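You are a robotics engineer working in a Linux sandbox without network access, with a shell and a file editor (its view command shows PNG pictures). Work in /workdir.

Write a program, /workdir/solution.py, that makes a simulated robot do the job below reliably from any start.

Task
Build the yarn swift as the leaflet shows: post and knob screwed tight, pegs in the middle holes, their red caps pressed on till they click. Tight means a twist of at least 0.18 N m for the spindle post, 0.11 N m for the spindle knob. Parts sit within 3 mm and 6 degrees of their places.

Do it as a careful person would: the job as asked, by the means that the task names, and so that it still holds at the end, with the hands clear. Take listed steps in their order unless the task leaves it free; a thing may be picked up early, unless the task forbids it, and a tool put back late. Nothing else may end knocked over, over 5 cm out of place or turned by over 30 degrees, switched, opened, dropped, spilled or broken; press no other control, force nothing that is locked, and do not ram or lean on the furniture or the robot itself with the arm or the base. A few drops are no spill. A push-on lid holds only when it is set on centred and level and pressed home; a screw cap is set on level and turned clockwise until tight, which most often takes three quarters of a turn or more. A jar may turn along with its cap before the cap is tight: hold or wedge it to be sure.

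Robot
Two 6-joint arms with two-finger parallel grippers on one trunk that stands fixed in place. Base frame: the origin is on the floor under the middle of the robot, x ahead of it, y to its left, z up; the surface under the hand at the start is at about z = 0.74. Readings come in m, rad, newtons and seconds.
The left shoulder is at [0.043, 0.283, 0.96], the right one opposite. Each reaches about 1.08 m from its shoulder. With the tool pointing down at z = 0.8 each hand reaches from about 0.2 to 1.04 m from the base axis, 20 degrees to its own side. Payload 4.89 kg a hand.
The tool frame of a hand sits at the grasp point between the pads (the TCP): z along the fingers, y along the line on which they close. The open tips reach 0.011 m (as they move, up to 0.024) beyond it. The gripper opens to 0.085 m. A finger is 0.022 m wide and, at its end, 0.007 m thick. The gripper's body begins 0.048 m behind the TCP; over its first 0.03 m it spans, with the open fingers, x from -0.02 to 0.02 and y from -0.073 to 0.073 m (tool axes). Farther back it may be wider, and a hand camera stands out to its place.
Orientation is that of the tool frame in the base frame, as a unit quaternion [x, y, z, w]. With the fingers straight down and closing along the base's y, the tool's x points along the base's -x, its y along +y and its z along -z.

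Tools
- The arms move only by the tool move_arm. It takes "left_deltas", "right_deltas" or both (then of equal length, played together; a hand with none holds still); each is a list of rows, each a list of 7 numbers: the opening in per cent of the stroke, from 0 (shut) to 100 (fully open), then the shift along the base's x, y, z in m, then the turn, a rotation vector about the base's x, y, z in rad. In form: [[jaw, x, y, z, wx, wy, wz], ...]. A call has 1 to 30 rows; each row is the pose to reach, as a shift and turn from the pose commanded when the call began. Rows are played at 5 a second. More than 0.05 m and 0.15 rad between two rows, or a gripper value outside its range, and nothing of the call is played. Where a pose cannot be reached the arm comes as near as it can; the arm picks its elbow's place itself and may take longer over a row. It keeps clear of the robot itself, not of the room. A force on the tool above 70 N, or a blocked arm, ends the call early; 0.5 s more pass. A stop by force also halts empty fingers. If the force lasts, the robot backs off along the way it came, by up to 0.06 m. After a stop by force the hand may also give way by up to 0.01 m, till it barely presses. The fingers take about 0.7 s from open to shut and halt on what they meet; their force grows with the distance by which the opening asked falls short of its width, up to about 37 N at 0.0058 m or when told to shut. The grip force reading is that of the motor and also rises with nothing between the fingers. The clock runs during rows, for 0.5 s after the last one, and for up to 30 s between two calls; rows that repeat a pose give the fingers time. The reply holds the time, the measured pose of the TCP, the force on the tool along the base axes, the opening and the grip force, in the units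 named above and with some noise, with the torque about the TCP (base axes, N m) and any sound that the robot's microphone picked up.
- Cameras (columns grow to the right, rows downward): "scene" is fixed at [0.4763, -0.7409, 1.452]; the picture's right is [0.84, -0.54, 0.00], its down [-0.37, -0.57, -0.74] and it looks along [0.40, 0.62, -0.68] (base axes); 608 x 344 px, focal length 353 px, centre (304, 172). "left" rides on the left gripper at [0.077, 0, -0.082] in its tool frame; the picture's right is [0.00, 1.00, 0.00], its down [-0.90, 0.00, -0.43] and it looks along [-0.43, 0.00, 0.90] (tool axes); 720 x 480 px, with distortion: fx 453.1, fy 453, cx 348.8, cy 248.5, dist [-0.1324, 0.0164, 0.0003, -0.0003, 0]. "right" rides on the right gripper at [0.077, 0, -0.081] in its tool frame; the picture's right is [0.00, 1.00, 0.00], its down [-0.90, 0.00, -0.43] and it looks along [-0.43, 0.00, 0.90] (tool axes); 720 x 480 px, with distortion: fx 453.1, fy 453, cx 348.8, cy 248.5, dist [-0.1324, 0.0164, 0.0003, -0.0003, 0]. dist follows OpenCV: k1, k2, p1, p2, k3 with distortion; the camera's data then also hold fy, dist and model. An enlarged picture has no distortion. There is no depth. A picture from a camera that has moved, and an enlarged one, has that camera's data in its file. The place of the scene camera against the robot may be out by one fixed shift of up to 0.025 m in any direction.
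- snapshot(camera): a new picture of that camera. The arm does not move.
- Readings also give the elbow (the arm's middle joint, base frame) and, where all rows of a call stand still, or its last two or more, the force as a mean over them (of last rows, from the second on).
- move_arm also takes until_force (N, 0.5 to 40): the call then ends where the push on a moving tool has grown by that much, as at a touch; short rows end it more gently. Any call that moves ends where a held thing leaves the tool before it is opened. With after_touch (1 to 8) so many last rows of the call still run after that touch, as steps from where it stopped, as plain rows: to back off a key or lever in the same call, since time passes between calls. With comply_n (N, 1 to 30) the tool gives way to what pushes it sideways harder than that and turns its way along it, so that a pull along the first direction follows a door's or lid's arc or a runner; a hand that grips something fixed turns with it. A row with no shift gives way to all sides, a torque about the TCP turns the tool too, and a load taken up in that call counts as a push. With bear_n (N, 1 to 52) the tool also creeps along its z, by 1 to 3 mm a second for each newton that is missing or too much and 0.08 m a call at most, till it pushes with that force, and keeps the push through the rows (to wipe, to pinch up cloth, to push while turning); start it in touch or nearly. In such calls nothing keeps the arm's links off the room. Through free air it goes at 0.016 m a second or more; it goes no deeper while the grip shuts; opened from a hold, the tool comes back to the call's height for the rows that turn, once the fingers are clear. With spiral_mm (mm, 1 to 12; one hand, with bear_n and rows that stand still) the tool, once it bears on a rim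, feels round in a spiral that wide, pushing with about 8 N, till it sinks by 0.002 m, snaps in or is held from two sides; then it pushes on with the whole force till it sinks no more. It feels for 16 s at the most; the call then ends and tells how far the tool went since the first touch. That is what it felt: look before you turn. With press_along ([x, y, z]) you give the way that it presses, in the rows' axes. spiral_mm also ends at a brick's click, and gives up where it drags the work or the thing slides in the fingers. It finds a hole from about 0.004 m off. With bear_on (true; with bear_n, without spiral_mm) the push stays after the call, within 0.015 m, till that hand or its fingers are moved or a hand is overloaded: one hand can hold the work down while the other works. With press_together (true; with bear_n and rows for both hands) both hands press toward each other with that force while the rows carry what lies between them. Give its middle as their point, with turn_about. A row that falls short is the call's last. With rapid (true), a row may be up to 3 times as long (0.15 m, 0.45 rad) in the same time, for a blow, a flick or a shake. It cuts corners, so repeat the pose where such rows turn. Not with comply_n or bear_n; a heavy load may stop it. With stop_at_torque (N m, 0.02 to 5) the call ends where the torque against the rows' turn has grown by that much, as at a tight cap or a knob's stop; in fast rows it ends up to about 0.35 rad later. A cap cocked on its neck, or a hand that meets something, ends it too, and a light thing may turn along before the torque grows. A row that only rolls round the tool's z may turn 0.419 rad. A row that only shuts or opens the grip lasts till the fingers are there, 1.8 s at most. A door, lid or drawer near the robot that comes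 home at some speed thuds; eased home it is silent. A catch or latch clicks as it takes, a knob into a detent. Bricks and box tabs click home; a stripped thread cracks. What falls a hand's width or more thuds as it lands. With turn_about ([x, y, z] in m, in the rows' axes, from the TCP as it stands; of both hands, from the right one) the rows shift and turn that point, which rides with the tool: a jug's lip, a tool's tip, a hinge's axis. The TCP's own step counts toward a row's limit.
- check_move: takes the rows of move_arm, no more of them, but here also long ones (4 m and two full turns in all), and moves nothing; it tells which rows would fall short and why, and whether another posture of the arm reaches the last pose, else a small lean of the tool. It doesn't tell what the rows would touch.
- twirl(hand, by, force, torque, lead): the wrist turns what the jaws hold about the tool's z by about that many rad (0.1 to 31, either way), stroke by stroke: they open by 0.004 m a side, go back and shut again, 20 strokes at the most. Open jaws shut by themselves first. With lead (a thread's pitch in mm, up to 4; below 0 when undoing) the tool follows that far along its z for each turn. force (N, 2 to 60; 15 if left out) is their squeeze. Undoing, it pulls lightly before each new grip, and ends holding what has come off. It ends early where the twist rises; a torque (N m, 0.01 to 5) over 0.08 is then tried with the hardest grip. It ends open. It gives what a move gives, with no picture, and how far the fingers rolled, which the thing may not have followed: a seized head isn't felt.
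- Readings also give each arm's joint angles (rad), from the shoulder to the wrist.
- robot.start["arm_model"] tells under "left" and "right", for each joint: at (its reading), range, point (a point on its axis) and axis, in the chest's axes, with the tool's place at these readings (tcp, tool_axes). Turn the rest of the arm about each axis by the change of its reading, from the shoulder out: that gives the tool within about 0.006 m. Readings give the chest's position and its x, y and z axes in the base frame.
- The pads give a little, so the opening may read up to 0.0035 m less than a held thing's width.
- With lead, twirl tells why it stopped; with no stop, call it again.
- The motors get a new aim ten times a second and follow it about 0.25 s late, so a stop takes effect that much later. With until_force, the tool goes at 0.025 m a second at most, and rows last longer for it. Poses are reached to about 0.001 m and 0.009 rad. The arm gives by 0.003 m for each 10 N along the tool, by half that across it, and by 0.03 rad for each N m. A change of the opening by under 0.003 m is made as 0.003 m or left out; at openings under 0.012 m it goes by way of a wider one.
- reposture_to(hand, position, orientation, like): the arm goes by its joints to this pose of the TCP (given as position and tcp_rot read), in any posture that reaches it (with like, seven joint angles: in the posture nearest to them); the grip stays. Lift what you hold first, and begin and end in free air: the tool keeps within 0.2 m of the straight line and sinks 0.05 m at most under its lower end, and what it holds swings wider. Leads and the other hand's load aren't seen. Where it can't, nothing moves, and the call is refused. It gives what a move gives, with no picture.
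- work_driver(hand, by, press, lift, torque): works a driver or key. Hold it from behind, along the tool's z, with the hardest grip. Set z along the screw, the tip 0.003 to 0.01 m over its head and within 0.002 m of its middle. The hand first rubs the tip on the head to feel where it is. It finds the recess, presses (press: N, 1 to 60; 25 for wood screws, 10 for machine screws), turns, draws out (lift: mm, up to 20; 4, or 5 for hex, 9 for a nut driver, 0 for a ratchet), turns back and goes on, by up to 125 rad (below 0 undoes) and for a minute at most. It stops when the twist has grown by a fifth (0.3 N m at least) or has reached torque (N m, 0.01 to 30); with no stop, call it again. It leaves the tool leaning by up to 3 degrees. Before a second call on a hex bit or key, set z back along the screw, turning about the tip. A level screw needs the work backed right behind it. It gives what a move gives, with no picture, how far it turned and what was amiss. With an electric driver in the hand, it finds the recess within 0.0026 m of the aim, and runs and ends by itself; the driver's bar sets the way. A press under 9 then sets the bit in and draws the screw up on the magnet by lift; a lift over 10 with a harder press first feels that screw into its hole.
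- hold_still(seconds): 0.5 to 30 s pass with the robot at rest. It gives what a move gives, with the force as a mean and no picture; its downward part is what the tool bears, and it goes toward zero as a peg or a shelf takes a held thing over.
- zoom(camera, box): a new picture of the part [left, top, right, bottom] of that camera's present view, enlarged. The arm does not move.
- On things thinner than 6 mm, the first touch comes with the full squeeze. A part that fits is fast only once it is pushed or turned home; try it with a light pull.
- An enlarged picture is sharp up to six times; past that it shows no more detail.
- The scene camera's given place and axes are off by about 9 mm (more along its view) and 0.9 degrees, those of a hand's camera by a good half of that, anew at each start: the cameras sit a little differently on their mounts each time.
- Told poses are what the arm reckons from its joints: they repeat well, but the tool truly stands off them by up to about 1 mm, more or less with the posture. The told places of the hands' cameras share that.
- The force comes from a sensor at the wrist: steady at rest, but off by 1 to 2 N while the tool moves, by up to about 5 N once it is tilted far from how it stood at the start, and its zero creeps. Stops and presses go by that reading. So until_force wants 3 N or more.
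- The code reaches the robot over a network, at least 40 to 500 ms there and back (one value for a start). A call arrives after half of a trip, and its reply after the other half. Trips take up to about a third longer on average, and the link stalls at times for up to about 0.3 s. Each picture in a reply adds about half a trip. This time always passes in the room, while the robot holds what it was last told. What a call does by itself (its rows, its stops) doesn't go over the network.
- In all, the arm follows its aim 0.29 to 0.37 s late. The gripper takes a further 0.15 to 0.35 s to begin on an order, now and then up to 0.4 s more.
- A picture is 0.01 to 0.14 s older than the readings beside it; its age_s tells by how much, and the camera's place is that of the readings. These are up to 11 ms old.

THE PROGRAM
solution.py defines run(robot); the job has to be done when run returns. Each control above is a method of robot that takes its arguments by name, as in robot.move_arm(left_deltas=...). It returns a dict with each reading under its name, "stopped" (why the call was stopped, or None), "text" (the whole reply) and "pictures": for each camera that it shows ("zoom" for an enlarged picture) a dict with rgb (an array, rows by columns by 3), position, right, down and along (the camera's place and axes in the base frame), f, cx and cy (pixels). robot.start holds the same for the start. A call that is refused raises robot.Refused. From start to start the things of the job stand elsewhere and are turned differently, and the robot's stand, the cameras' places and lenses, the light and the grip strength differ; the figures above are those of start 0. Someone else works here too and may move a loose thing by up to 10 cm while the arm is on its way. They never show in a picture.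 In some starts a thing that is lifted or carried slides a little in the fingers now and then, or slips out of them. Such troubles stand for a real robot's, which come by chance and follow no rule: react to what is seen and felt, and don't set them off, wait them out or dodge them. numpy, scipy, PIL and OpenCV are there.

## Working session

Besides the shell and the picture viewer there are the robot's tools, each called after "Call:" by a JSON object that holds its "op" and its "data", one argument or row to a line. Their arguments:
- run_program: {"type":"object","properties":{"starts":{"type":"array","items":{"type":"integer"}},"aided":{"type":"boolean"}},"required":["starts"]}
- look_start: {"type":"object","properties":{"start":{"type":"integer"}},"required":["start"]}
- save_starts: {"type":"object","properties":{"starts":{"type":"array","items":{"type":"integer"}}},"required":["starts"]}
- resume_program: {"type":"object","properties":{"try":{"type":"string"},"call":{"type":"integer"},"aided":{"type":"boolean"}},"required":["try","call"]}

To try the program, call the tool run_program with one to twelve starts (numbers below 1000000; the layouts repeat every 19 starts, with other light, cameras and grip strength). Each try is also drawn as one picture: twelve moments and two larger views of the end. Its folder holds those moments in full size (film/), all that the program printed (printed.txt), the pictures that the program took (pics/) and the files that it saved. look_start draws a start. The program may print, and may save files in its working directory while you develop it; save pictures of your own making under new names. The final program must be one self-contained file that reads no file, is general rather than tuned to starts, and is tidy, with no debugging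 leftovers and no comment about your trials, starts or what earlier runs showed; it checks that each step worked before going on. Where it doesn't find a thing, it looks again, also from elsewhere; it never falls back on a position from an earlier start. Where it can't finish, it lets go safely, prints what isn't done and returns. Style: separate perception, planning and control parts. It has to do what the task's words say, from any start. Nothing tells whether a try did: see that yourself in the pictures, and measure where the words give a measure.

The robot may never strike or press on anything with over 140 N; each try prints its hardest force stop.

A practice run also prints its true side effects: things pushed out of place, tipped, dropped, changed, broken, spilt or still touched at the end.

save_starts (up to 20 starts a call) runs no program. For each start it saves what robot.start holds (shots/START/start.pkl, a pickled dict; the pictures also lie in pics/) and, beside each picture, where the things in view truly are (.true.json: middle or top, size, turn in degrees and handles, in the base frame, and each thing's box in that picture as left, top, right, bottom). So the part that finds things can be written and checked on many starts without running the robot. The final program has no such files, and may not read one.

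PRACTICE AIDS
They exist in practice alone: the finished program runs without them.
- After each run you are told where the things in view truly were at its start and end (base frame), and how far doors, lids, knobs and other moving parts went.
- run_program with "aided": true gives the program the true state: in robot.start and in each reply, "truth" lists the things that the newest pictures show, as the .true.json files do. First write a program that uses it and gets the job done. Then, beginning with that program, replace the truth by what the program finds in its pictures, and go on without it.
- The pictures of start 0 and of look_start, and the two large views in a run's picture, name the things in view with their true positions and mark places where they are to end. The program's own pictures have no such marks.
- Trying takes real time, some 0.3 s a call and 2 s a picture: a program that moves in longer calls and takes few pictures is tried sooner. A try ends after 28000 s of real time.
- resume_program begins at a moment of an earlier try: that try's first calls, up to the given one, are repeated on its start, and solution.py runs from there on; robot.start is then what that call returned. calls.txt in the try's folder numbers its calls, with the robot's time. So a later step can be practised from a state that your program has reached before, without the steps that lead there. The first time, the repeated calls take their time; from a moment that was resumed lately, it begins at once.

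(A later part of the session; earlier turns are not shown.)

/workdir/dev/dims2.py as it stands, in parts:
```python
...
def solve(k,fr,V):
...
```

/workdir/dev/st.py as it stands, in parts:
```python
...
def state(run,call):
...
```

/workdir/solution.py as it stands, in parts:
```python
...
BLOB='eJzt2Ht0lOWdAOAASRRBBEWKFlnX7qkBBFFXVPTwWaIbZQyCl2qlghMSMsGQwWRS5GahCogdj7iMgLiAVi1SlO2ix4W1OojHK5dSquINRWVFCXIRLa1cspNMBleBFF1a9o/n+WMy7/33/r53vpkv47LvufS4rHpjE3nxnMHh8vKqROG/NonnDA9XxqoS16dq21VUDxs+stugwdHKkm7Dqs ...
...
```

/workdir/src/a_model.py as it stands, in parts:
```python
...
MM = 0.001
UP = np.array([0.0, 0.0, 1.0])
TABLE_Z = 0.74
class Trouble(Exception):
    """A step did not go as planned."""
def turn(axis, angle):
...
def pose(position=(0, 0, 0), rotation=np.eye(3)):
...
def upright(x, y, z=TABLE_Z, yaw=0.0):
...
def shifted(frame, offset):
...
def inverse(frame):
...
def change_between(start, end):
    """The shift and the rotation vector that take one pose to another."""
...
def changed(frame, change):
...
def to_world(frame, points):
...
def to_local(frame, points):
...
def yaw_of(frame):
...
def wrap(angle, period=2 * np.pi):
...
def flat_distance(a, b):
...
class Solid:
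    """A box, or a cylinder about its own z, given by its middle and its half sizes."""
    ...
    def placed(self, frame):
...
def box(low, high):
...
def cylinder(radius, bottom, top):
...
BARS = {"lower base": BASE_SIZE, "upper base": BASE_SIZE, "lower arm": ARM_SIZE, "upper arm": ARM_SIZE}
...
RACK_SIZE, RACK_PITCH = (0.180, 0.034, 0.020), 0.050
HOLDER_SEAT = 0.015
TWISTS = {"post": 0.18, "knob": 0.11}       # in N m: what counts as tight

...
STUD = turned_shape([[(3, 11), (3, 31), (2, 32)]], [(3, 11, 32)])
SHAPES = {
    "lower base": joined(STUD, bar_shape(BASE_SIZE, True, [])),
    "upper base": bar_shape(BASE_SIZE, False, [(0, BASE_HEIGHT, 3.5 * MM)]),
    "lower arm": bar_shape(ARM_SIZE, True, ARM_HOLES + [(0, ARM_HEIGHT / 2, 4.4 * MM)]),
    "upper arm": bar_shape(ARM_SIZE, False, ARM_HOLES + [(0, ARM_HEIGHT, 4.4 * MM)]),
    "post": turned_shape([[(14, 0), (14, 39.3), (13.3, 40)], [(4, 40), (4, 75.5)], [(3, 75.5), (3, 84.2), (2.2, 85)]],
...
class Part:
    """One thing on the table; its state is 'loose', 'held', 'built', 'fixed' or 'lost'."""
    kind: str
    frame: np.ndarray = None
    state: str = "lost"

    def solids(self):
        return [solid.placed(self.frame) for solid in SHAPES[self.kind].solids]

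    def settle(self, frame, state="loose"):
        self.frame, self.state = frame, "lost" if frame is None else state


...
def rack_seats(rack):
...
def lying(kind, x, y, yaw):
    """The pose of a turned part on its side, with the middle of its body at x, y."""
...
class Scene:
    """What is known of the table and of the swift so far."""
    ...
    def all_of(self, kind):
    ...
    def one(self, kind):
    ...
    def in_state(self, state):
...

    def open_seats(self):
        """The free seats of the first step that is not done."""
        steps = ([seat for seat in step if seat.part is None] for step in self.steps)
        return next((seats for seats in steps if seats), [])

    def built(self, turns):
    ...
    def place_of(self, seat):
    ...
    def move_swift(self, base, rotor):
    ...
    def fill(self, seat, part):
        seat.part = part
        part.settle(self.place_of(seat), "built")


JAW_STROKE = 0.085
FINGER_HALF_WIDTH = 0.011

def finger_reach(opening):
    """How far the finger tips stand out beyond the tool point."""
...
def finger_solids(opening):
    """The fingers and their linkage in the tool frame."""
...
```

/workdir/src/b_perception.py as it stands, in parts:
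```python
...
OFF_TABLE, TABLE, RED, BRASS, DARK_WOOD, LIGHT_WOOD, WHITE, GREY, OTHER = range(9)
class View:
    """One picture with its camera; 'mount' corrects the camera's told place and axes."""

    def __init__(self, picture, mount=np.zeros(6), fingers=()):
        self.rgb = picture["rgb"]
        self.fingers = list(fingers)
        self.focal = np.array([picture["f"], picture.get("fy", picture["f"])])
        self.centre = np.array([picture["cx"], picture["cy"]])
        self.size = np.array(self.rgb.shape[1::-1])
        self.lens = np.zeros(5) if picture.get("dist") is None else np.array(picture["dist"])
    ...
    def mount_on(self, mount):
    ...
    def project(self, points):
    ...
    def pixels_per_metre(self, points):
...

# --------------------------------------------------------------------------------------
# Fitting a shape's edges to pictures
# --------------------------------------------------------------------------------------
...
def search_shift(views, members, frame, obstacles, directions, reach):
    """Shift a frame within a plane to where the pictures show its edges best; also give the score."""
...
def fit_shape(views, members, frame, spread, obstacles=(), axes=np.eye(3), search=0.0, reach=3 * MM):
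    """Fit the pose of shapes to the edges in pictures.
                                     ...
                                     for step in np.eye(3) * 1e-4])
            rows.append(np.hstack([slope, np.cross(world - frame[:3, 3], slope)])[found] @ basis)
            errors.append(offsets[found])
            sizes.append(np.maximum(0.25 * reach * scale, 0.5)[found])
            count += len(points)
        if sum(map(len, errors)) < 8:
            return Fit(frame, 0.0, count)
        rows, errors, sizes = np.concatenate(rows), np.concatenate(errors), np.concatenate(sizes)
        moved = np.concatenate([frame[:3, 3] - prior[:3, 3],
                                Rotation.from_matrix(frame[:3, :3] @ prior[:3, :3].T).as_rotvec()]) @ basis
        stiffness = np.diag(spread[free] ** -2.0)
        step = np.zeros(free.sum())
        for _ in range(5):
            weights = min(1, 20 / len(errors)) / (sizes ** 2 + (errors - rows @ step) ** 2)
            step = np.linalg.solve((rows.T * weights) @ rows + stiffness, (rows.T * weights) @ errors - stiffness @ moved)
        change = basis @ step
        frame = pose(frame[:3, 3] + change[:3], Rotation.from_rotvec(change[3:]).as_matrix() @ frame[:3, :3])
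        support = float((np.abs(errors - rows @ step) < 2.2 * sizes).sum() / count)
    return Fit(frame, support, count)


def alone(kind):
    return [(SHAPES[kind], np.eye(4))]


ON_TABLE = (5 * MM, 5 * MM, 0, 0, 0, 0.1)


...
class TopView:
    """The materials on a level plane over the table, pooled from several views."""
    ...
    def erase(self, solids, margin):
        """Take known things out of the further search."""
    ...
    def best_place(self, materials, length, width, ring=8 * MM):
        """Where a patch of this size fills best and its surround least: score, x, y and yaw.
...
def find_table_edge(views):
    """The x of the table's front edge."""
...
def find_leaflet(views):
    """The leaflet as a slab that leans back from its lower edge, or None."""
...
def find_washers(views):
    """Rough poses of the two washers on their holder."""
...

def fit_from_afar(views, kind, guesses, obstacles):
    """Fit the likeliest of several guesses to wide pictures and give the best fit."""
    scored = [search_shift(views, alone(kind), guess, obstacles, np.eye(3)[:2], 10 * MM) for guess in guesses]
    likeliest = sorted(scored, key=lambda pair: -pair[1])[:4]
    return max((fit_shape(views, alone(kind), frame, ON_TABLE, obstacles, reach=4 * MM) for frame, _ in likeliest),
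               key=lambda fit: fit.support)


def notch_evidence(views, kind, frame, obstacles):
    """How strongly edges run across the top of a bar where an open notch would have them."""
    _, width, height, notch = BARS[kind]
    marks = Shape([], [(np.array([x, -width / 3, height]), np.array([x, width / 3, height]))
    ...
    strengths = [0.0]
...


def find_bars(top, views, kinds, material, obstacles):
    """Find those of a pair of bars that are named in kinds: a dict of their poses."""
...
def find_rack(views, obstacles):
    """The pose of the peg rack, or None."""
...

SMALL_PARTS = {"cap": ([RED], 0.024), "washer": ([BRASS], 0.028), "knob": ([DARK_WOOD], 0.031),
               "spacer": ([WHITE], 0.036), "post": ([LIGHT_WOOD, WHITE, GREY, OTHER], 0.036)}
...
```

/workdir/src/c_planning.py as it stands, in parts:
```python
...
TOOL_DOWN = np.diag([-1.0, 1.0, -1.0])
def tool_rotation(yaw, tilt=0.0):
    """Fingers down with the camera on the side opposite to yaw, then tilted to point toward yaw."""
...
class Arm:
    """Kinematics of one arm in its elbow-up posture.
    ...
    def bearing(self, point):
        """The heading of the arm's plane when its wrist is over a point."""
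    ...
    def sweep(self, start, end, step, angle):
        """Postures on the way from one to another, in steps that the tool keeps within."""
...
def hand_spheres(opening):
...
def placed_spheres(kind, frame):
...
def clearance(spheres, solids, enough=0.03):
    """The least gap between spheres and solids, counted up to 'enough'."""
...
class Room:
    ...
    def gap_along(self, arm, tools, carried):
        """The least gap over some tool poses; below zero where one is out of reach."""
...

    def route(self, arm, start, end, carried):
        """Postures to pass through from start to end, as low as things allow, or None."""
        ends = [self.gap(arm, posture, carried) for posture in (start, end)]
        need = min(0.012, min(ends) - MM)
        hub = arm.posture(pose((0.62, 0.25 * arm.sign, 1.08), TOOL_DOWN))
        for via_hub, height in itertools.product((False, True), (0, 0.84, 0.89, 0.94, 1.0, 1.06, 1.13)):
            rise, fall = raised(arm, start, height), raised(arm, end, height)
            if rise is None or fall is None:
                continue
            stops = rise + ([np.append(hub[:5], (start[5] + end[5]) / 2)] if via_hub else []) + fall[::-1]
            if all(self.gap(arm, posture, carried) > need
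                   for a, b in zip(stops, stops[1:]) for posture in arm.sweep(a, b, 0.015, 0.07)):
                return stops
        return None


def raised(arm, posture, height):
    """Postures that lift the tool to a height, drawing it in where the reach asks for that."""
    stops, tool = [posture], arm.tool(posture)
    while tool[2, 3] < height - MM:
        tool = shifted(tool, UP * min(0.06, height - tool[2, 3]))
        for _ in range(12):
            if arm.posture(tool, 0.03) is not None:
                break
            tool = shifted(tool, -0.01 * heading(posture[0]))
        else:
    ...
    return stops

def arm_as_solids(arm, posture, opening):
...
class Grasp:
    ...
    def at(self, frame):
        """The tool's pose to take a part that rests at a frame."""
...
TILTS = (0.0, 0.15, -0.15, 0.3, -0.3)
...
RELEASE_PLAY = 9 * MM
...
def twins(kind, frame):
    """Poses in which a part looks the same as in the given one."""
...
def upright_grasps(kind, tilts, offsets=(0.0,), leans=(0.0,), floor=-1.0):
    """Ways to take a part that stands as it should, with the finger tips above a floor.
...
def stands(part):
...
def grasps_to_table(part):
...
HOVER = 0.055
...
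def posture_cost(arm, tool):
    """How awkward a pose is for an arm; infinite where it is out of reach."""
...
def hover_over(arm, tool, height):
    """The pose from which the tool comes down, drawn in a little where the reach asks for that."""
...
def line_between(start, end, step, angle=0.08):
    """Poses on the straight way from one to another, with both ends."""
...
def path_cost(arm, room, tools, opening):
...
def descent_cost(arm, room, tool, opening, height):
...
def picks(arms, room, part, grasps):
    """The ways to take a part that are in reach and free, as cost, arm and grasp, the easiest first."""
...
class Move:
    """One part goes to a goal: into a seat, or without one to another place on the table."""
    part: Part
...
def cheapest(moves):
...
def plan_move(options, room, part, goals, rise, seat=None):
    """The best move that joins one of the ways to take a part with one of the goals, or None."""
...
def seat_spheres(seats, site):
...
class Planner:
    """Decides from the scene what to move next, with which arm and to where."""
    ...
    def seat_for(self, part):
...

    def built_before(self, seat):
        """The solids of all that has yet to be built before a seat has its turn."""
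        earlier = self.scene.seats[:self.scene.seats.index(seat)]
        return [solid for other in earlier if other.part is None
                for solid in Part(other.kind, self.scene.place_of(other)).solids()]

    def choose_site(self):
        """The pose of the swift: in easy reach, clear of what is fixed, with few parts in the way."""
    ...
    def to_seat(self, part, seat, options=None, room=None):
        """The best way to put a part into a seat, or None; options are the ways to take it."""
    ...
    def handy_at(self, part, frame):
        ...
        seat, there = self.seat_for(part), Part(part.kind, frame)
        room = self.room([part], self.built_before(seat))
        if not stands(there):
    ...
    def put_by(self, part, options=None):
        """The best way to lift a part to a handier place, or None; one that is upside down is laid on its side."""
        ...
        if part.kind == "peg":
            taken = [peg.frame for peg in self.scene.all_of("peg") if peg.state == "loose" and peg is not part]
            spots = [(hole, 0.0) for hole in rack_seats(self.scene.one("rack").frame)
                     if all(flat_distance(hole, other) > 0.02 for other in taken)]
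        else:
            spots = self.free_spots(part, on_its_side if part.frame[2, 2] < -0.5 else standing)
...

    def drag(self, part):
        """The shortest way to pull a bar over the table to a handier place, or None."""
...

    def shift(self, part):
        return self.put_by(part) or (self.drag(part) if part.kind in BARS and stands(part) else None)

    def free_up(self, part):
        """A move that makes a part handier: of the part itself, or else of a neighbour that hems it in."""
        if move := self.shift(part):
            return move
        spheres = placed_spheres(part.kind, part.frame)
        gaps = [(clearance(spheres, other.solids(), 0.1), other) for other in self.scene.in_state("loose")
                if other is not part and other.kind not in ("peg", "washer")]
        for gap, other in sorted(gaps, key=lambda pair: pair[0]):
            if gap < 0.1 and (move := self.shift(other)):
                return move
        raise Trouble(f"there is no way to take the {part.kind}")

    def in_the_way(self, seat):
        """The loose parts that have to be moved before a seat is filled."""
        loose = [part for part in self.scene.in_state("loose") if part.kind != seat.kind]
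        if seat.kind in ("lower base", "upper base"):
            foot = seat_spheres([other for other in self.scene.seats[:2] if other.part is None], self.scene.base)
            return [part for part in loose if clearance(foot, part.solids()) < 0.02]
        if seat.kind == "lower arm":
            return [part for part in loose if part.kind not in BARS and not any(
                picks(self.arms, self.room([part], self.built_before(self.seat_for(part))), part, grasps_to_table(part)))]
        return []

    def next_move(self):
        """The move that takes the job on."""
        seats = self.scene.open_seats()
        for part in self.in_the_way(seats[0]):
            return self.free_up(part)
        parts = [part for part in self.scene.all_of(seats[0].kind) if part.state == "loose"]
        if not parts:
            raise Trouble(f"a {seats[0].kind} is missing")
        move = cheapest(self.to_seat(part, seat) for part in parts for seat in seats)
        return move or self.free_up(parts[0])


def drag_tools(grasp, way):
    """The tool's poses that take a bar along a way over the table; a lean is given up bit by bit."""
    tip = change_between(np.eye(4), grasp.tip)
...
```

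```bash
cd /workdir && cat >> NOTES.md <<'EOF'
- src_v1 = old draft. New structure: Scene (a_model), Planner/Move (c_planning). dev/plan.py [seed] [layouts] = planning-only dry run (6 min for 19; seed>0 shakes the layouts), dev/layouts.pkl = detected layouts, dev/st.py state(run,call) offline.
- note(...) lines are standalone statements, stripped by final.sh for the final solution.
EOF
python3 - <<'EOF'
s=open('src/b_perception.py').read()
s=s.replace('''        moved = np.concatenate([frame[:3, 3] - prior[:3, 3],
                                Rotation.from_matrix(frame[:3, :3] @ prior[:3, :3].T).as_rotvec()]) @ basis
''','''        moved = change_between(prior, frame) @ basis
''')
s=s.replace('''            step = np.linalg.solve((rows.T * weights) @ rows + stiffness, (rows.T * weights) @ errors - stiffness @ moved)
        change = basis @ step
        frame = pose(frame[:3, 3] + change[:3], Rotation.from_rotvec(change[3:]).as_matrix() @ frame[:3, :3])
''','''            weighted = rows.T * weights
            step = np.linalg.solve(weighted @ rows + stiffness, weighted @ errors - stiffness @ moved)
        frame = changed(frame, basis @ step)
''')
s=s.replace('''    """One picture with its camera; 'mount' corrects the camera's told place and axes."""''','''    """One picture with its camera; mount corrects the camera's told place and axes."""''')
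a=s.index("def fit_from_afar"); b=s.index("def notch_evidence")
s=s[:a]+s[b:]
s=s.replace('''def alone(kind):''','''def fit_likeliest(views, members, guesses, directions, reach, spread, obstacles=(), axes=np.eye(3)):
    """Shift each guess to where it fits the pictures best, refine the likeliest and give the best fit."""
    scored = [search_shift(views, members, guess, obstacles, directions, reach) for guess in guesses]
    likeliest = sorted(scored, key=lambda pair: -pair[1])[:4]
    return max((fit_shape(views, members, frame, spread, obstacles, axes, reach=reach / 3) for frame, _ in likeliest),
               key=lambda fit: fit.support)


def alone(kind):''')
s=s.replace("ON_TABLE = (5 * MM, 5 * MM, 0, 0, 0, 0.1)","ON_TABLE = (5 * MM, 5 * MM, 0, 0, 0, 0.1)\nLEVEL = np.eye(3)[:2]")
a=s.index("SMALL_PARTS = "); b=s.index("# --------------------------------------------------------------------------------------\n# Calibrating")
s=s[:a]+'''PALE = [LIGHT_WOOD, WHITE, GREY, OTHER]
SMALL_PARTS = {"cap": ([RED], 0.024, None), "washer": ([BRASS], 0.028, None), "knob": ([DARK_WOOD], 0.031, None),
               "spacer": ([WHITE], 0.036, None), "peg": (PALE, 0.085, 0.016), "post": (PALE, 0.036, None)}


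def resting_poses(kind, x, y, yaw):
    """The ways in which a small part can rest at a place; yaw is the direction of a long one."""
    if kind == "peg":
        return [lying(kind, x, y, yaw + turned + off) for turned in (0, np.pi) for off in (-0.08, 0, 0.08)]
    poses = [upright(x, y)]
    if kind == "knob":
        poses.append(pose((x, y, TABLE_Z + 0.024), turn((1, 0, 0), np.pi)))
    if kind in ("post", "knob"):
        poses += [lying(kind, x, y, angle) for angle in np.arange(0, 2 * np.pi, np.pi / 18)]
    return poses


def find_small(top, views, kind, obstacles):
    """The pose of one more small part of this kind on the table, or None."""
    materials, length, width = SMALL_PARTS[kind]
    for _ in range(3):
        score, x, y, yaw = top.best_place(materials, length, width)
        if score < 0.2:
            break
        guesses = resting_poses(kind, x, y, yaw)
        fit = fit_likeliest(views, alone(kind), guesses[:1], LEVEL, 0.012, ON_TABLE, obstacles)
        if len(guesses) > 1 and fit.support < 0.7:
            fit = fit_likeliest(views, alone(kind), guesses, LEVEL, 0.012, ON_TABLE, obstacles)
        note(" small", kind, score, fit.frame[:3, 3], fit.frame[2, 2], fit.support)
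        if fit.support > 0.4:
            top.erase(Part(kind, fit.frame).solids(), 7 * MM)
            return fit.frame
        top.erase([cylinder(0.015, 0, 0.01).placed(upright(x, y))], 6 * MM)
    return None


# --------------------------------------------------------------------------------------
# Keeping the scene up to date
# --------------------------------------------------------------------------------------

def find_fixtures(scene, views, washers):
    """Enter the table, the leaflet, the washers on their holder and the pegs in their rack."""
    scene.table_edge, scene.leaflet = find_table_edge(views), find_leaflet(views)
    for part, frame in zip(scene.all_of("washer"), washers):
        part.settle(frame)
    scene.one("holder").settle(upright(*(washers[0] + washers[1])[:2, 3] / 2), "fixed")
    rack = scene.one("rack")
    rack.settle(find_rack(views, scene.solids()), "fixed")
    for part, frame in zip(scene.all_of("peg"), [] if rack.frame is None else rack_seats(rack.frame)):
        part.settle(frame)


def shows(scene, views, kind, frame, without):
    """Fit a part near a pose; give the pose found, or None where the pictures speak against it."""
    fit = fit_shape(views, alone(kind), frame, ON_TABLE, scene.solids(without))
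    note("  check", kind, (fit.frame - frame)[:3, 3] * 1000, fit.support, fit.count)
    if fit.count < 20:
        return frame
    return fit.frame if fit.support > 0.4 else None


def find_lost(scene, views):
    """Look for lost parts where they were last, then all over the table."""
    for part in scene.in_state("lost"):
        if part.origin is not None and not scene.occupied(part.origin):
            fit = fit_shape(views, alone(part.kind), part.origin, ON_TABLE, scene.solids())
            part.settle(fit.frame if fit.support > 0.6 else None)
    if not scene.in_state("lost"):
        return
    known = scene.solids()
    top = TopView(views, known)
    for kinds, materials in ((list(BARS)[:2], [DARK_WOOD]), (list(BARS)[2:], [LIGHT_WOOD, WHITE])):
        lost = [kind for kind in kinds if scene.one(kind).state == "lost"]
        for kind, frame in find_bars(top, views, lost, materials, known).items():
            scene.one(kind).settle(frame)
    for kind in SMALL_PARTS:
        for part in scene.all_of(kind):
            if part.state == "lost":
                part.settle(find_small(top, views, kind, known))


def members_of(seats):
    return [(SHAPES[seat.kind], seat.place) for seat in seats]


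def refit_swift(scene, views, load=()):
    """Follow small moves of the swift's foot and arms; tell whether the pictures agree with it."""
    agrees = True
    for turns in (False, True):
        seats = scene.built(turns)
        if not seats:
            scene.move_swift(scene.base, scene.base)
            continue
        frame = scene.rotor if turns else scene.base
        others = scene.solids([seat.part for seat in seats]) + list(load)
        spread = (MM, MM, 0, 0, 0, 0.1) if turns else ON_TABLE
        fit = fit_shape(views, members_of(seats), frame, spread, others, reach=4 * MM)
        note("swift", turns, (fit.frame - frame)[:3, 3] * 1000, wrap(yaw_of(fit.frame) - yaw_of(frame)), fit.support, fit.count)
        if fit.support < 0.4 or fit.count < 100:
            agrees &= fit.count < 100
        elif turns:
            scene.move_swift(scene.base, fit.frame)
        else:
            scene.move_swift(fit.frame, shifted(scene.rotor, (fit.frame - frame)[:3, 3]))
    return agrees


def find_swift(scene, views):
    """Find the swift again after it was shoved or its arms have spun."""
    seats = scene.built(False)
    if len(seats) == 1:
        scene.vacate(seats[0])
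        return
    others = scene.solids(scene.in_state("built"))
    _, x, y, yaw = TopView(views, others).best_place([DARK_WOOD], BASE_LENGTH, BASE_WIDTH)
    yaw = yaw_of(scene.base) + wrap(yaw - yaw_of(scene.base), np.pi / 2)
    base = fit_likeliest(views, members_of(seats[:2]), [scene.base, upright(x, y, yaw=yaw)], LEVEL, 0.015, ON_TABLE, others)
    rotor, arms = base.frame, scene.built(True)
    if arms:
        period = np.pi if len(arms) == 1 else np.pi / 2
        yaws = yaw_of(scene.rotor) + np.arange(-period / 2, period / 2, 0.03)
        guesses = [upright(*base.frame[:2, 3], yaw=yaw) for yaw in yaws]
        rotor = fit_likeliest(views, members_of(arms[:2]), guesses, LEVEL / 3, 0.009, (MM, MM, 0, 0, 0, 0.1), others).frame
    scene.move_swift(base.frame, rotor)


def update_scene(scene, views):
    """Bring the scene up to date from wide pictures of the whole table."""
    if scene.built(False) and not refit_swift(scene, views):
        find_swift(scene, views)
    on_axis = [seat for seat in scene.seats if seat.part is not None and seat.kind not in ("peg", "cap")]
    on_arms = [seat for seat in scene.seats if seat.part is not None and seat.kind in ("peg", "cap")]
    for seat in on_arms or on_axis[-1:]:
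        if shows(scene, views, seat.kind, seat.part.frame, [seat.part]) is None:
            scene.vacate(seat)
    for part in scene.in_state("loose"):
        frame = shows(scene, views, part.kind, part.frame, [part])
        if frame is None or flat_distance(frame, part.frame) > 2 * MM:
            part.settle(frame)
    find_lost(scene, views)


def locate_part(scene, views, part):
    """The pose of a part from close by, or None where it is not there."""
    others = scene.solids([part])
    fit = fit_shape(views, alone(part.kind), part.frame, ON_TABLE, others, search=6 * MM, reach=2 * MM)
    note("inspect", part.kind, (fit.frame - part.frame)[:3, 3] * 1000, fit.support, fit.count)
    return fit.frame if fit.support > 0.45 else None


def locate_load(views, part, tool, pads):
    """The pose of a held part, which may have slid down or swung between the pads; None where it is not seen.

    One picture tells little of a small part's distance, so that is left alone while the part sits firm.
    """
    axes, long = tool[:3, :3], part.kind in BARS or part.kind in ("peg", "post")
    spread = (2 * MM, MM, 0, 0, 0.005 * long, 0.01)
    firm = fit_shape(views, alone(part.kind), part.frame, spread, axes=axes, reach=2 * MM)
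    note("in hand", part.kind, change_between(part.frame, firm.frame) @ np.kron(np.eye(2), axes) * 1000, firm.support, firm.count)
    if firm.support > 0.7 and np.linalg.norm(change_between(part.frame, firm.frame)[:3]) < 1.3 * MM:
        return firm.frame
    swings = np.arange(-0.6, 0.61, 0.05) if long else np.arange(-0.3, 0.31, 0.15) * (part.kind != "cap")
    guesses = [pose(pads, turn(axes[:, 1], swing)) @ shifted(part.frame, -pads - 5 * MM * UP) for swing in swings]
    directions = np.array([UP, axes[:, 0] * (0.5 if long else 0.05)])
    spread = ((3 if long else 0.4) * MM, MM, 5 * MM, 0, 0.1 * (part.kind != "cap"), 0.01)
    slid = fit_likeliest(views, alone(part.kind), guesses, directions, 0.012, spread, axes=axes)
    note("   SLID", change_between(part.frame, slid.frame) @ np.kron(np.eye(2), axes) * 1000, slid.support, slid.count)
    best = slid if slid.support > firm.support - 0.03 else firm
    return best.frame if best.support > 0.5 else None


def mouth_of(scene, seat):
    """The point at which a part first meets the swift."""
    return scene.place_of(seat)[:3, 3] + UP * (0 if seat.kind == "peg" else seat.entry - 5 * MM)


def locate_seat(scene, view, seat, load):
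    """The pose that a part has to take, from a close picture of what it goes onto; None where that is not there."""
    place, spread = scene.place_of(seat), (2 * MM, 2 * MM, 0, 0, 0, 0)
    if seat.kind in ("upper base", "post"):
        target = scene.one("lower base")
    elif seat.kind == "peg":
        arms = [scene.one("lower arm"), scene.one("upper arm")]
        target = min(arms, key=lambda arm: abs(to_local(arm.frame, place[:3, 3])[1]))
        spread = (2 * MM, 2 * MM, MM, 0, 0, 0.01)
    elif seat.kind == "cap":
        target = min(scene.all_of("peg"), key=lambda peg: flat_distance(peg.frame, place))
        spread = (3 * MM, 3 * MM, MM, 0.02, 0.02, 0)
    else:
        target = scene.one("post")
    members = [(STUD if seat.kind == "post" else SHAPES[target.kind], inverse(place) @ target.frame)]
    fit = fit_shape([view], members, place, spread, scene.solids([target]) + load, search=3 * MM, reach=1.5 * MM)
    note("seat", seat.kind, (fit.frame - place)[:3, 3] * 1000, fit.support, fit.count)
    return pose(fit.frame[:3, 3], place[:3, :3]) if fit.support > 0.4 else None


'''+s[b:]
open('src/b_perception.py','w').write(s)

s=open('src/a_model.py').read()
s=s.replace('''    state: str = "lost"

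    def solids''','''    state: str = "lost"
    origin: np.ndarray = None       # where a hand last took it from

    def solids''')
s=s.replace('''    def open_seats(self):''','''    def occupied(self, frame):
        """Tell whether some part rests at the place of this pose."""
        return any(flat_distance(part.frame, frame) < 0.01 for part in self.in_state("loose") + self.in_state("built"))

    def open_seats(self):''')
s=s.replace('''        part.settle(self.place_of(seat), "built")
''','''        part.settle(self.place_of(seat), "built")

    def vacate(self, seat):
        seat.part.state, seat.part = "lost", None
''')
open('src/a_model.py','w').write(s)

s=open('src/c_planning.py').read()
a=s.index("    def route(self"); b=s.index("def raised(")
s=s[:a]+'''    def route(self, arm, start, end, carried):
        """Postures to pass through from start to end, as low as things allow, or None.

        The gap asked for is less near an end that itself lies close to something.
        """
        solids = self.solids + [box((self.table_edge, -1.0, 0.6), (1.6, 1.0, TABLE_Z))]
        ends = [(arm.tool(posture)[:3, 3], clearance(arm.spheres(posture, carried), solids)) for posture in (start, end)]

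        def free(posture):
            point = arm.tool(posture)[:3, 3]
            need = min(gap - MM + 0.2 * max(np.linalg.norm(point - place) - 0.08, 0) for place, gap in ends)
            return clearance(arm.spheres(posture, carried), solids) > min(need, 0.012)

        hub = arm.posture(pose((0.62, 0.25 * arm.sign, 1.08), TOOL_DOWN))
        for via_hub, height in itertools.product((False, True), (0, 0.84, 0.89, 0.94, 1.0, 1.06, 1.13)):
            rise, fall = raised(arm, start, height), raised(arm, end, height)
            if rise is None or fall is None:
                continue
            stops = rise + ([np.append(hub[:5], (start[5] + end[5]) / 2)] if via_hub else []) + fall[::-1]
            if all(free(posture) for a, b in zip(stops, stops[1:]) for posture in arm.sweep(a, b, 0.015, 0.07)):
                return stops
        return None


'''+s[b:]
s=s.replace('''            taken = [peg.frame for peg in self.scene.all_of("peg") if peg.state == "loose" and peg is not part]
            spots = [(hole, 0.0) for hole in rack_seats(self.scene.one("rack").frame)
                     if all(flat_distance(hole, other) > 0.02 for other in taken)]
''','''            spots = [(hole, 0.0) for hole in rack_seats(self.scene.one("rack").frame) if not self.scene.occupied(hole)]
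''')
s=s.replace('''    def drag(self, part):''','''    def put_back(self, arm, part, grasp):
        """A way to get a held part out of the hand: to where it came from, or to some free place; or None."""
        options, goals = [(0.0, arm, grasp)], [(twin, 0.0) for twin in twins(part.kind, part.origin)]
        return plan_move(options, self.room(), part, goals, HOVER) or self.put_by(part, options)

    def drag(self, part):''')
a=s.index("    def shift(self, part):"); b=s.index("def drag_tools")
s=s[:a]+'''    def shift(self, part):
        return self.put_by(part) or (self.drag(part) if part.kind in BARS and stands(part) else None)

    def arms_at(self, rotor):
        """The solids of all that turns on the spindle, for a pose of the swift's arms."""
        return [solid for seat in self.scene.built(True) for solid in Part(seat.kind, rotor @ seat.place).solids()]

    def spin(self, angle):
        """A way to turn the swift's arms on their spindle by hand, or None."""
        seats = self.scene.built(True)
        parts = [seat.part for seat in seats]
        rotors = [self.scene.rotor @ upright(0, 0, 0, a) for a in np.linspace(0, angle, int(abs(angle) / 0.06) + 2)]
        around = self.scene.solids(self.scene.in_state("built"))
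        if any(clearance(seat_spheres(seats, rotor), around) < 5 * MM for rotor in rotors[1:]):
            return None
        for seat in seats[:2]:
            grasps = upright_grasps(seat.kind, TILTS, (0.075, -0.075, 0.185, -0.185))
            way = [rotor @ seat.place for rotor in rotors]
            for cost, arm, grasp in picks(self.arms, self.room([seat.part]), seat.part, grasps):
                tools = drag_tools(grasp, way)
                after = self.room(parts, self.arms_at(rotors[-1]))
                if (path_cost(arm, self.room(parts), tools, grasp.width)
                        + descent_cost(arm, after, tools[-1], grasp.width + 0.016, HOVER) < np.inf):
                    return Move(seat.part, arm, grasp, way[-1], cost, seat, way)
        return None

    def covered(self, part, rotor):
        """Tell whether the swift would keep the hands from a part when its turn comes, with its arms at a pose."""
        coming = self.built_before(self.seat_for(part), rotor)
        room = self.room([part] + [seat.part for seat in self.scene.built(True)], coming + self.arms_at(rotor))
        return not any(picks(self.arms, room, part, grasps_to_table(part)))

    def free_up(self, part):
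        """A move that makes a part handier: of the part itself, or else of what hems it in."""
        if move := self.shift(part):
            return move
        for angle in (0.4, -0.4, 0.75, -0.75) if self.scene.built(True) else ():
            if not self.covered(part, self.scene.rotor @ upright(0, 0, 0, angle)) and (move := self.spin(angle)):
                return move
        spheres = placed_spheres(part.kind, part.frame)
        gaps = [(clearance(spheres, other.solids(), 0.1), other) for other in self.scene.in_state("loose")
                if other is not part and other.kind not in ("peg", "washer")]
        for gap, other in sorted(gaps, key=lambda pair: pair[0]):
            if gap < 0.1 and (move := self.shift(other)):
                return move
        raise Trouble(f"there is no way to take the {part.kind}")

    def clear_ground(self, seat):
        """A move that has to come before a seat is filled, or None.

        The foot needs its ground, the arms must not cover what is still needed, and they have to
        stand over the foot so that it bears the push on the caps.
        """
        scene = self.scene
        loose = [part for part in scene.in_state("loose") if part.kind != seat.kind or part.kind not in BARS]
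        if seat in scene.seats[:2]:
            foot = seat_spheres([other for other in scene.seats[:2] if other.part is None], scene.base)
            for part in loose:
                if clearance(foot, part.solids()) < 0.02:
                    return self.free_up(part)
        askew = wrap(yaw_of(scene.rotor) - yaw_of(scene.base), np.pi)
        if seat.kind == "lower arm" or abs(askew) > 0.2:
            for part in loose:
                if part.kind not in BARS and self.covered(part, scene.base) and (move := self.shift(part)):
                    return move
        return self.spin(np.clip(-askew, -0.8, 0.8)) if abs(askew) > 0.2 else None

    def next_move(self):
        """The move that takes the job on."""
        seats = self.scene.open_seats()
        parts = [part for part in self.scene.all_of(seats[0].kind) if part.state == "loose"]
        if not parts:
            raise Trouble(f"a {seats[0].kind} is missing")
        return (self.clear_ground(seats[0]) or cheapest(self.to_seat(part, seat) for part in parts for seat in seats)
                or self.free_up(parts[0]))


'''+s[b:]
s=s.replace('''    def built_before(self, seat):
        """The solids of all that has yet to be built before a seat has its turn."""
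        earlier = self.scene.seats[:self.scene.seats.index(seat)]
        return [solid for other in earlier if other.part is None
                for solid in Part(other.kind, self.scene.place_of(other)).solids()]
''','''    def built_before(self, seat, rotor):
        """The solids of all that has yet to be built before a seat has its turn, for a pose of the swift's arms."""
        earlier = self.scene.seats[:self.scene.seats.index(seat)]
        return [solid for other in earlier if other.part is None
                for solid in Part(other.kind, (rotor if other.turns else self.scene.base) @ other.place).solids()]
''')
s=s.replace("self.built_before(seat))","self.built_before(seat, self.scene.rotor))")
s=s.replace('''    """One part goes to a goal: into a seat, or without one to another place on the table."""''','''    """One part goes to a goal: into a seat, or without one to another place on the table."""''')
open('src/c_planning.py','w').write(s)
EOF
cat > src/d_control.py <<'EOF'


# ======================================================================================
# Control
# ======================================================================================

ROLL_RANGE = 2.8
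THREAD_PITCH = 1 * MM
SQUEEZE = 8 * MM


class Hand:
    """One arm with its gripper and camera."""

    def __init__(self, robot, side):
        self.robot, self.side, self.arm = robot, side, Arm(side)
        self.mount = np.zeros(6)
        self.load, self.grasp = None, None
        self.sounds = ""
        self.read(robot.start)
        self.opening = min(self.width, JAW_STROKE)
        self.forget_aim()
        self.first_picture, self.first_tool = robot.start["pictures"][side], self.tool

    # Readings

    def read(self, reply):
        self.tool = pose(reply[self.side + "_position"], Rotation.from_quat(reply[self.side + "_tcp_rot"]).as_matrix())
        self.force = np.array(reply[self.side + "_contact_force"])
        self.torque = np.array(reply[self.side + "_wrist_torque"])
        self.width = reply[self.side + "_width"]
        self.sounds += reply.get("heard") or ""
        if self.load is not None:
            self.load.frame = self.tool @ inverse(self.grasp.tool)

    def forget_aim(self):
        """Rows count from the commanded pose; where a call has moved that, take the measured one."""
        self.aim, self.aim_readings = self.tool.copy(), 1

    def refine_aim(self):
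        """After a move through free air the measured pose tells a little more of the commanded one."""
        self.aim_readings = min(self.aim_readings + 1, 10)
        error = change_between(self.aim, self.tool)
        far_off = np.linalg.norm(error[:3]) > 3 * MM or np.linalg.norm(error[3:]) > 0.03
        self.aim = changed(self.aim, error / (1 if far_off else self.aim_readings))

    @property
    def posture(self):
        posture = self.arm.posture(self.tool, 0.6)
        if posture is None:
            raise Trouble(f"the {self.side} arm is in an unknown posture")
        return posture

    @property
    def pads(self):
        """The point between the pads, near their tips."""
        return to_world(self.tool, (0, 0, finger_reach(self.width) - 0.01))

    def carried(self):
        """Spheres for the gripper and its load, in the tool frame."""
        spheres = [hand_spheres(round(self.width, 3))]
        if self.load is not None:
            spheres.append(placed_spheres(self.load.kind, inverse(self.grasp.tool)))
        return np.vstack(spheres)

    # Pictures

    def view_of(self, picture):
        return View(picture, self.mount, [solid.placed(self.tool) for solid in finger_solids(self.width)])

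    def snapshot(self):
        return self.view_of(self.robot.snapshot(camera=self.side)["pictures"][self.side])

    def close_up(self, point, radius):
        """An enlarged picture of a ball about a point."""
        lens = View(self.first_picture, self.mount)
        local = to_world(self.first_tool, to_local(self.tool, point))
        half = np.clip(radius * lens.pixels_per_metre(local), lens.size[1] / 12, lens.size[1] / 2 - 1)
        half = half * lens.size / lens.size[1]
        middle = np.clip(lens.project(local), half, lens.size - half)
        corners = np.rint(np.concatenate([middle - half, middle + half])).astype(int).tolist()
        return self.view_of(self.robot.zoom(camera=self.side, box=corners)["pictures"]["zoom"])

    def views_of(self, part):
        """Close pictures of a part."""
        solids = SHAPES[part.kind].solids
        ends = [solid.frame[2, 3] + side * solid.half[2] for solid in solids for side in (-1, 1)]
        middle = to_world(part.frame, (0, 0, (min(ends) + max(ends)) / 2))
        return [self.close_up(middle, max(np.ptp(ends) / 2 + 0.012, 0.033))] + ([self.snapshot()] if part.kind in BARS else [])

    # Moves

    def play(self, tools, **options):
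        """Move through tool poses in one call; tell why it stopped early, if it did."""
        jaw = float(np.clip(100 * self.opening / JAW_STROKE, 0, 100))
        rows = [[jaw, *change_between(self.aim, tool).tolist()] for tool in tools]
        try:
            reply = self.robot.move_arm(**{self.side + "_deltas": rows}, **options)
        except self.robot.Refused as refusal:
            raise Trouble(f"a move was refused: {refusal}") from refusal
        self.read(reply)
        if reply["stopped"] and "on the row's line" in reply["stopped"]:
            line = tools[-1][:3, 3] - self.aim[:3, 3]
            self.aim = shifted(self.aim, line * ((self.tool[:3, 3] - self.aim[:3, 3]) @ line) / (line @ line + 1e-12))
        elif reply["stopped"] or "bear_n" in options:
            self.forget_aim()
        else:
            self.aim = tools[-1].copy()
        if self.load is not None and self.width < self.grasp.width - 5 * MM:
            part, self.load = self.load, None
            part.state = "lost"
            raise Trouble(f"the {part.kind} left the {self.side} hand")
        return reply["stopped"]

    def follow(self, stops):
        """Go through postures in free air, starting and ending gently."""
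        step, angle = (0.02, 0.08) if self.load is not None else (0.036, 0.125)
        way = stops[:1] + [posture for a, b in zip(stops, stops[1:]) for posture in self.arm.sweep(a, b, step, angle)]
        way = [(way[0] + way[1]) / 2, *way[1:-1], (way[-2] + way[-1]) / 2, way[-1], way[-1]]
        for first in range(0, len(way), 20):
            if stopped := self.play([self.arm.tool(posture) for posture in way[first:first + 20]]):
                raise Trouble(f"the {self.side} arm was stopped: {stopped}")
        self.refine_aim()

    def slide(self, goal, step=0.012, **options):
        """Go to a pose in a straight line; tell why the move stopped early, if it did."""
        step = max(step, np.linalg.norm(goal[:3, 3] - self.aim[:3, 3]) / 28)
        return self.play(line_between(self.aim, goal, step)[1:] + [goal], **options)

    def rise(self, height=HOVER, step=0.012):
        self.slide(hover_over(self.arm, self.aim, height), step)

    def lower(self, goal, start, end):
        """Bring the load down from one height over a pose to another, or till it touches; tell the height reached."""
        self.slide(shifted(goal @ self.grasp.tool, UP * start))
        self.slide(shifted(goal @ self.grasp.tool, UP * end), 2 * MM, until_force=4)
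        note(" lowered", (self.load.frame - goal)[:3, 3] * 1000, self.force, self.torque)
        return self.load.frame[2, 3] - goal[2, 3]

    def feel_for_hole(self, goal):
        """Circle with a light push till the load sinks; tell its height over a pose."""
        self.play([self.aim] * 5, bear_n=8, spiral_mm=3)
        note(" SPIRAL", (self.load.frame - goal)[:3, 3] * 1000, self.force, self.torque)
        return self.load.frame[2, 3] - goal[2, 3]

    def press_till_snap(self, most):
        """Push down step by step, till a snap is heard or the force is too high or grows no more."""
        idle, force = self.force[2], 0.0
        while "snap" not in self.sounds and force < most and self.aim[2, 3] > self.tool[2, 3] - 0.03:
            self.slide(shifted(self.aim, -UP * 2 * MM))
            before, force = force, self.force[2] - idle
            note(" press", self.tool[2, 3] * 1000, force)
            if force < before + 0.8 and (before > 8 or self.tool[2, 3] < TABLE_Z + 0.17):
                break

    # The grip

    def set_jaws(self, opening):
        self.opening = opening
        self.play([self.aim] * 2)

    def grip(self, width):
        """Shut the fingers hard; tell whether they found this width."""
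        self.set_jaws(width - SQUEEZE)
        return -4 * MM < self.width - width < 2 * MM

    def take_on(self, part, grasp):
        """Count a gripped part as the load; the pads have drawn it to their middle and set it square."""
        pads = to_local(self.tool, self.pads)
        change = inverse(self.tool) @ grasp.at(part.frame)
        rotation = turn((0, 1, 0), np.arctan2(change[0, 2], change[2, 2]))
        between_pads = pose(to_world(change, pads) * (1, 0, 1) - rotation @ pads, rotation)
        self.load, self.grasp = part, grasp
        part.origin, part.state = part.frame, "held"
        self.hold_at(self.tool @ between_pads @ inverse(grasp.tool))

    def hold_at(self, frame):
        self.load.frame, self.grasp = frame, replace(self.grasp, tool=inverse(frame) @ self.tool)

    def let_go(self, frame):
        """Leave the load at a pose and open the fingers."""
        part, self.load = self.load, None
        part.settle(frame)
        self.set_jaws(self.grasp.width + RELEASE_PLAY)

    # Screwing

    def roll_to(self, roll, step, **options):
        """Turn about the tool's own axis; tell why the turn stopped early, if it did."""
        angle = roll - self.posture[5]
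        angles = np.linspace(0, angle, min(int(abs(angle) / step) + 2, 30))[1:]
        return self.play([self.aim @ upright(0, 0, 0, a) for a in (*angles, angle)], **options)

    def regrip(self, point, roll):
        """Open, turn the wrist to a roll and shut again with the tool at a point."""
        self.set_jaws(self.grasp.width + 0.01)
        self.slide(shifted(self.aim, UP * 8 * MM))
        self.forget_aim()
        self.roll_to(roll, 0.4)
        self.refine_aim()
        self.slide(pose(point, self.aim[:3, :3]))
        if not self.grip(self.grasp.width):
            raise Trouble("what is being screwed has left the fingers")

    def tighten(self, twist):
        """Turn on in small steps until a twist is felt; tell the greatest one."""
        idle, felt = self.torque[2], 0.0
        self.slide(shifted(self.aim, -UP * 3 * MM))
        for _ in range(24):
            self.play([self.aim @ upright(0, 0, 0, 0.05)] * 3)
            felt = max(felt, self.torque[2] - idle)
            note(" tighten", self.posture[5], self.torque[2] - idle, self.force)
            if felt > twist:
                break
        return felt

    def screw(self, run, twist):
        """Screw down what the fingers hold, by about a run, until it resists with more than a twist.

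        The push during each stroke pins the work to the table.
        """
        start, travel = self.tool[:3, 3], 0.0
        while travel < run + 3 * MM:
            roll = self.posture[5]
            resists = self.roll_to(ROLL_RANGE, 0.2, bear_n=8, stop_at_torque=0.08)
            travel += (self.posture[5] - roll) / (2 * np.pi) * THREAD_PITCH
            note(" stroke", bool(resists), travel * 1000, (self.tool[:3, 3] - start) * 1000, self.force, self.torque)
            if resists:
                self.regrip(start - UP * travel, -1.0)
                if self.tighten(1.5 * twist) > 1.2 * twist:
                    return
                travel += 0.2 * THREAD_PITCH
            self.regrip(start - UP * travel, -ROLL_RANGE)
        raise Trouble("the thread does not come tight")
EOF
cat > src/e_job.py <<'EOF'


# ======================================================================================
# The job
# ======================================================================================

# Rounds of places to look at the table from: x, distance to the arm's own side, z, and the tool's tilt.
SURVEY_ROUNDS = (((0.62, 0.50, 1.17, 0.0), (0.78, 0.50, 1.17, 0.1), (0.78, 0.14, 1.17, 0.1), (0.62, 0.14, 1.17, 0.0)),
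                 ((0.50, 0.32, 1.10, 0.3), (0.70, 0.66, 1.12, 0.2), (0.88, 0.60, 1.12, 0.4), (0.88, 0.32, 1.15, 0.4),
                  (0.70, 0.00, 1.12, 0.4)))
# Looks at the washers: the tool's lean, tilt and roll, its distance, and how far it stands aside.
CALIBRATION_LOOKS = ((0, 0, 0, 0.24, 0.10), (0, 0, 0, 0.24, -0.10), (0.35, 0, 0, 0.15, 0), (0, 0, 1.5, 0.14, 0),
                     (0, 0, 0, 0.14, 0), (0, 0, -1.5, 0.14, 0), (-0.35, 0, 0, 0.15, 0), (0, 0.25, 0, 0.18, 0))
# The heights over its place to which a part is lowered, and below which it has found its way in.
LOWERING = {"post": (-3 * MM, 7.5 * MM), "knob": (-3 * MM, 7.5 * MM), "washer": (-3 * MM, 3 * MM),
            "peg": (0.7 * MM, 3 * MM), "cap": (-13 * MM, -4 * MM)}
MOST_TROUBLES = 14


class Workshop:
    """The hands at the table: how they get about and how they look at things."""

    def __init__(self, robot):
        self.hands = {side: Hand(robot, side) for side in ("left", "right")}
        self.scene = Scene()
        self.planner = Planner(self.scene, [hand.arm for hand in self.hands.values()])

    def travel(self, hand, tool, opening=None, parking=True):
        """Take a hand through free air to a pose, with the other one out of the way."""
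        goal = hand.arm.posture(tool, 0.05)
        if goal is None:
            raise Trouble(f"a pose is out of the {hand.side} arm's reach")
        other = next(other for other in self.hands.values() if other is not hand)
        if parking:
            self.park(other)
        room = self.planner.room(more=arm_as_solids(other.arm, other.posture, other.width))
        opening = opening or hand.opening
        carried = hand.carried() if hand.load else np.vstack([hand.carried(), hand_spheres(round(opening, 3))])
        stops = room.route(hand.arm, hand.posture, goal, carried)
        if stops is None:
            raise Trouble(f"there is no free way for the {hand.side} arm")
        hand.opening = opening
        hand.follow(stops)

    def park(self, hand):
        rest = pose((0.50, 0.52 * hand.arm.sign, 1.10), TOOL_DOWN)
        if np.linalg.norm(hand.tool[:3, 3] - rest[:3, 3]) > 0.02:
            self.travel(hand, rest, parking=False)

    def wide_views(self, hand, stops):
        views = []
        for x, y, z, tilt in stops:
            self.travel(hand, pose((x, y * hand.arm.sign, z), tool_rotation(0, tilt)))
            if hand.opening < JAW_STROKE - MM:
                hand.set_jaws(JAW_STROKE)
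            views.append(hand.snapshot())
        return views

    def calibrate(self, hand, washers):
        """Look at the washers from several sides to learn how the hand's camera sits; give their poses."""
        views = []
        for farther in (0.0, 0.03):
            middle = (washers[0][:3, 3] + washers[1][:3, 3]) / 2
            for lean, tilt, roll, distance, aside in CALIBRATION_LOOKS:
                for slant in np.arange(0, 0.8, 0.1):
                    rotation = tool_rotation(hand.arm.bearing(middle), slant + tilt) @ turn((1, 0, 0), lean) @ turn(UP, roll)
                    tool = pose(middle - rotation @ (0.02, aside, distance + farther), rotation)
                    if posture_cost(hand.arm, tool) < 0.6:
                        self.travel(hand, tool)
                        views.append(hand.close_up(middle, 0.062))
                        break
            mount, found, support = calibrate(views, washers, hand.mount)
            note(hand.side, mount * 1000, [w[:3, 3] * 1000 for w in found], support)
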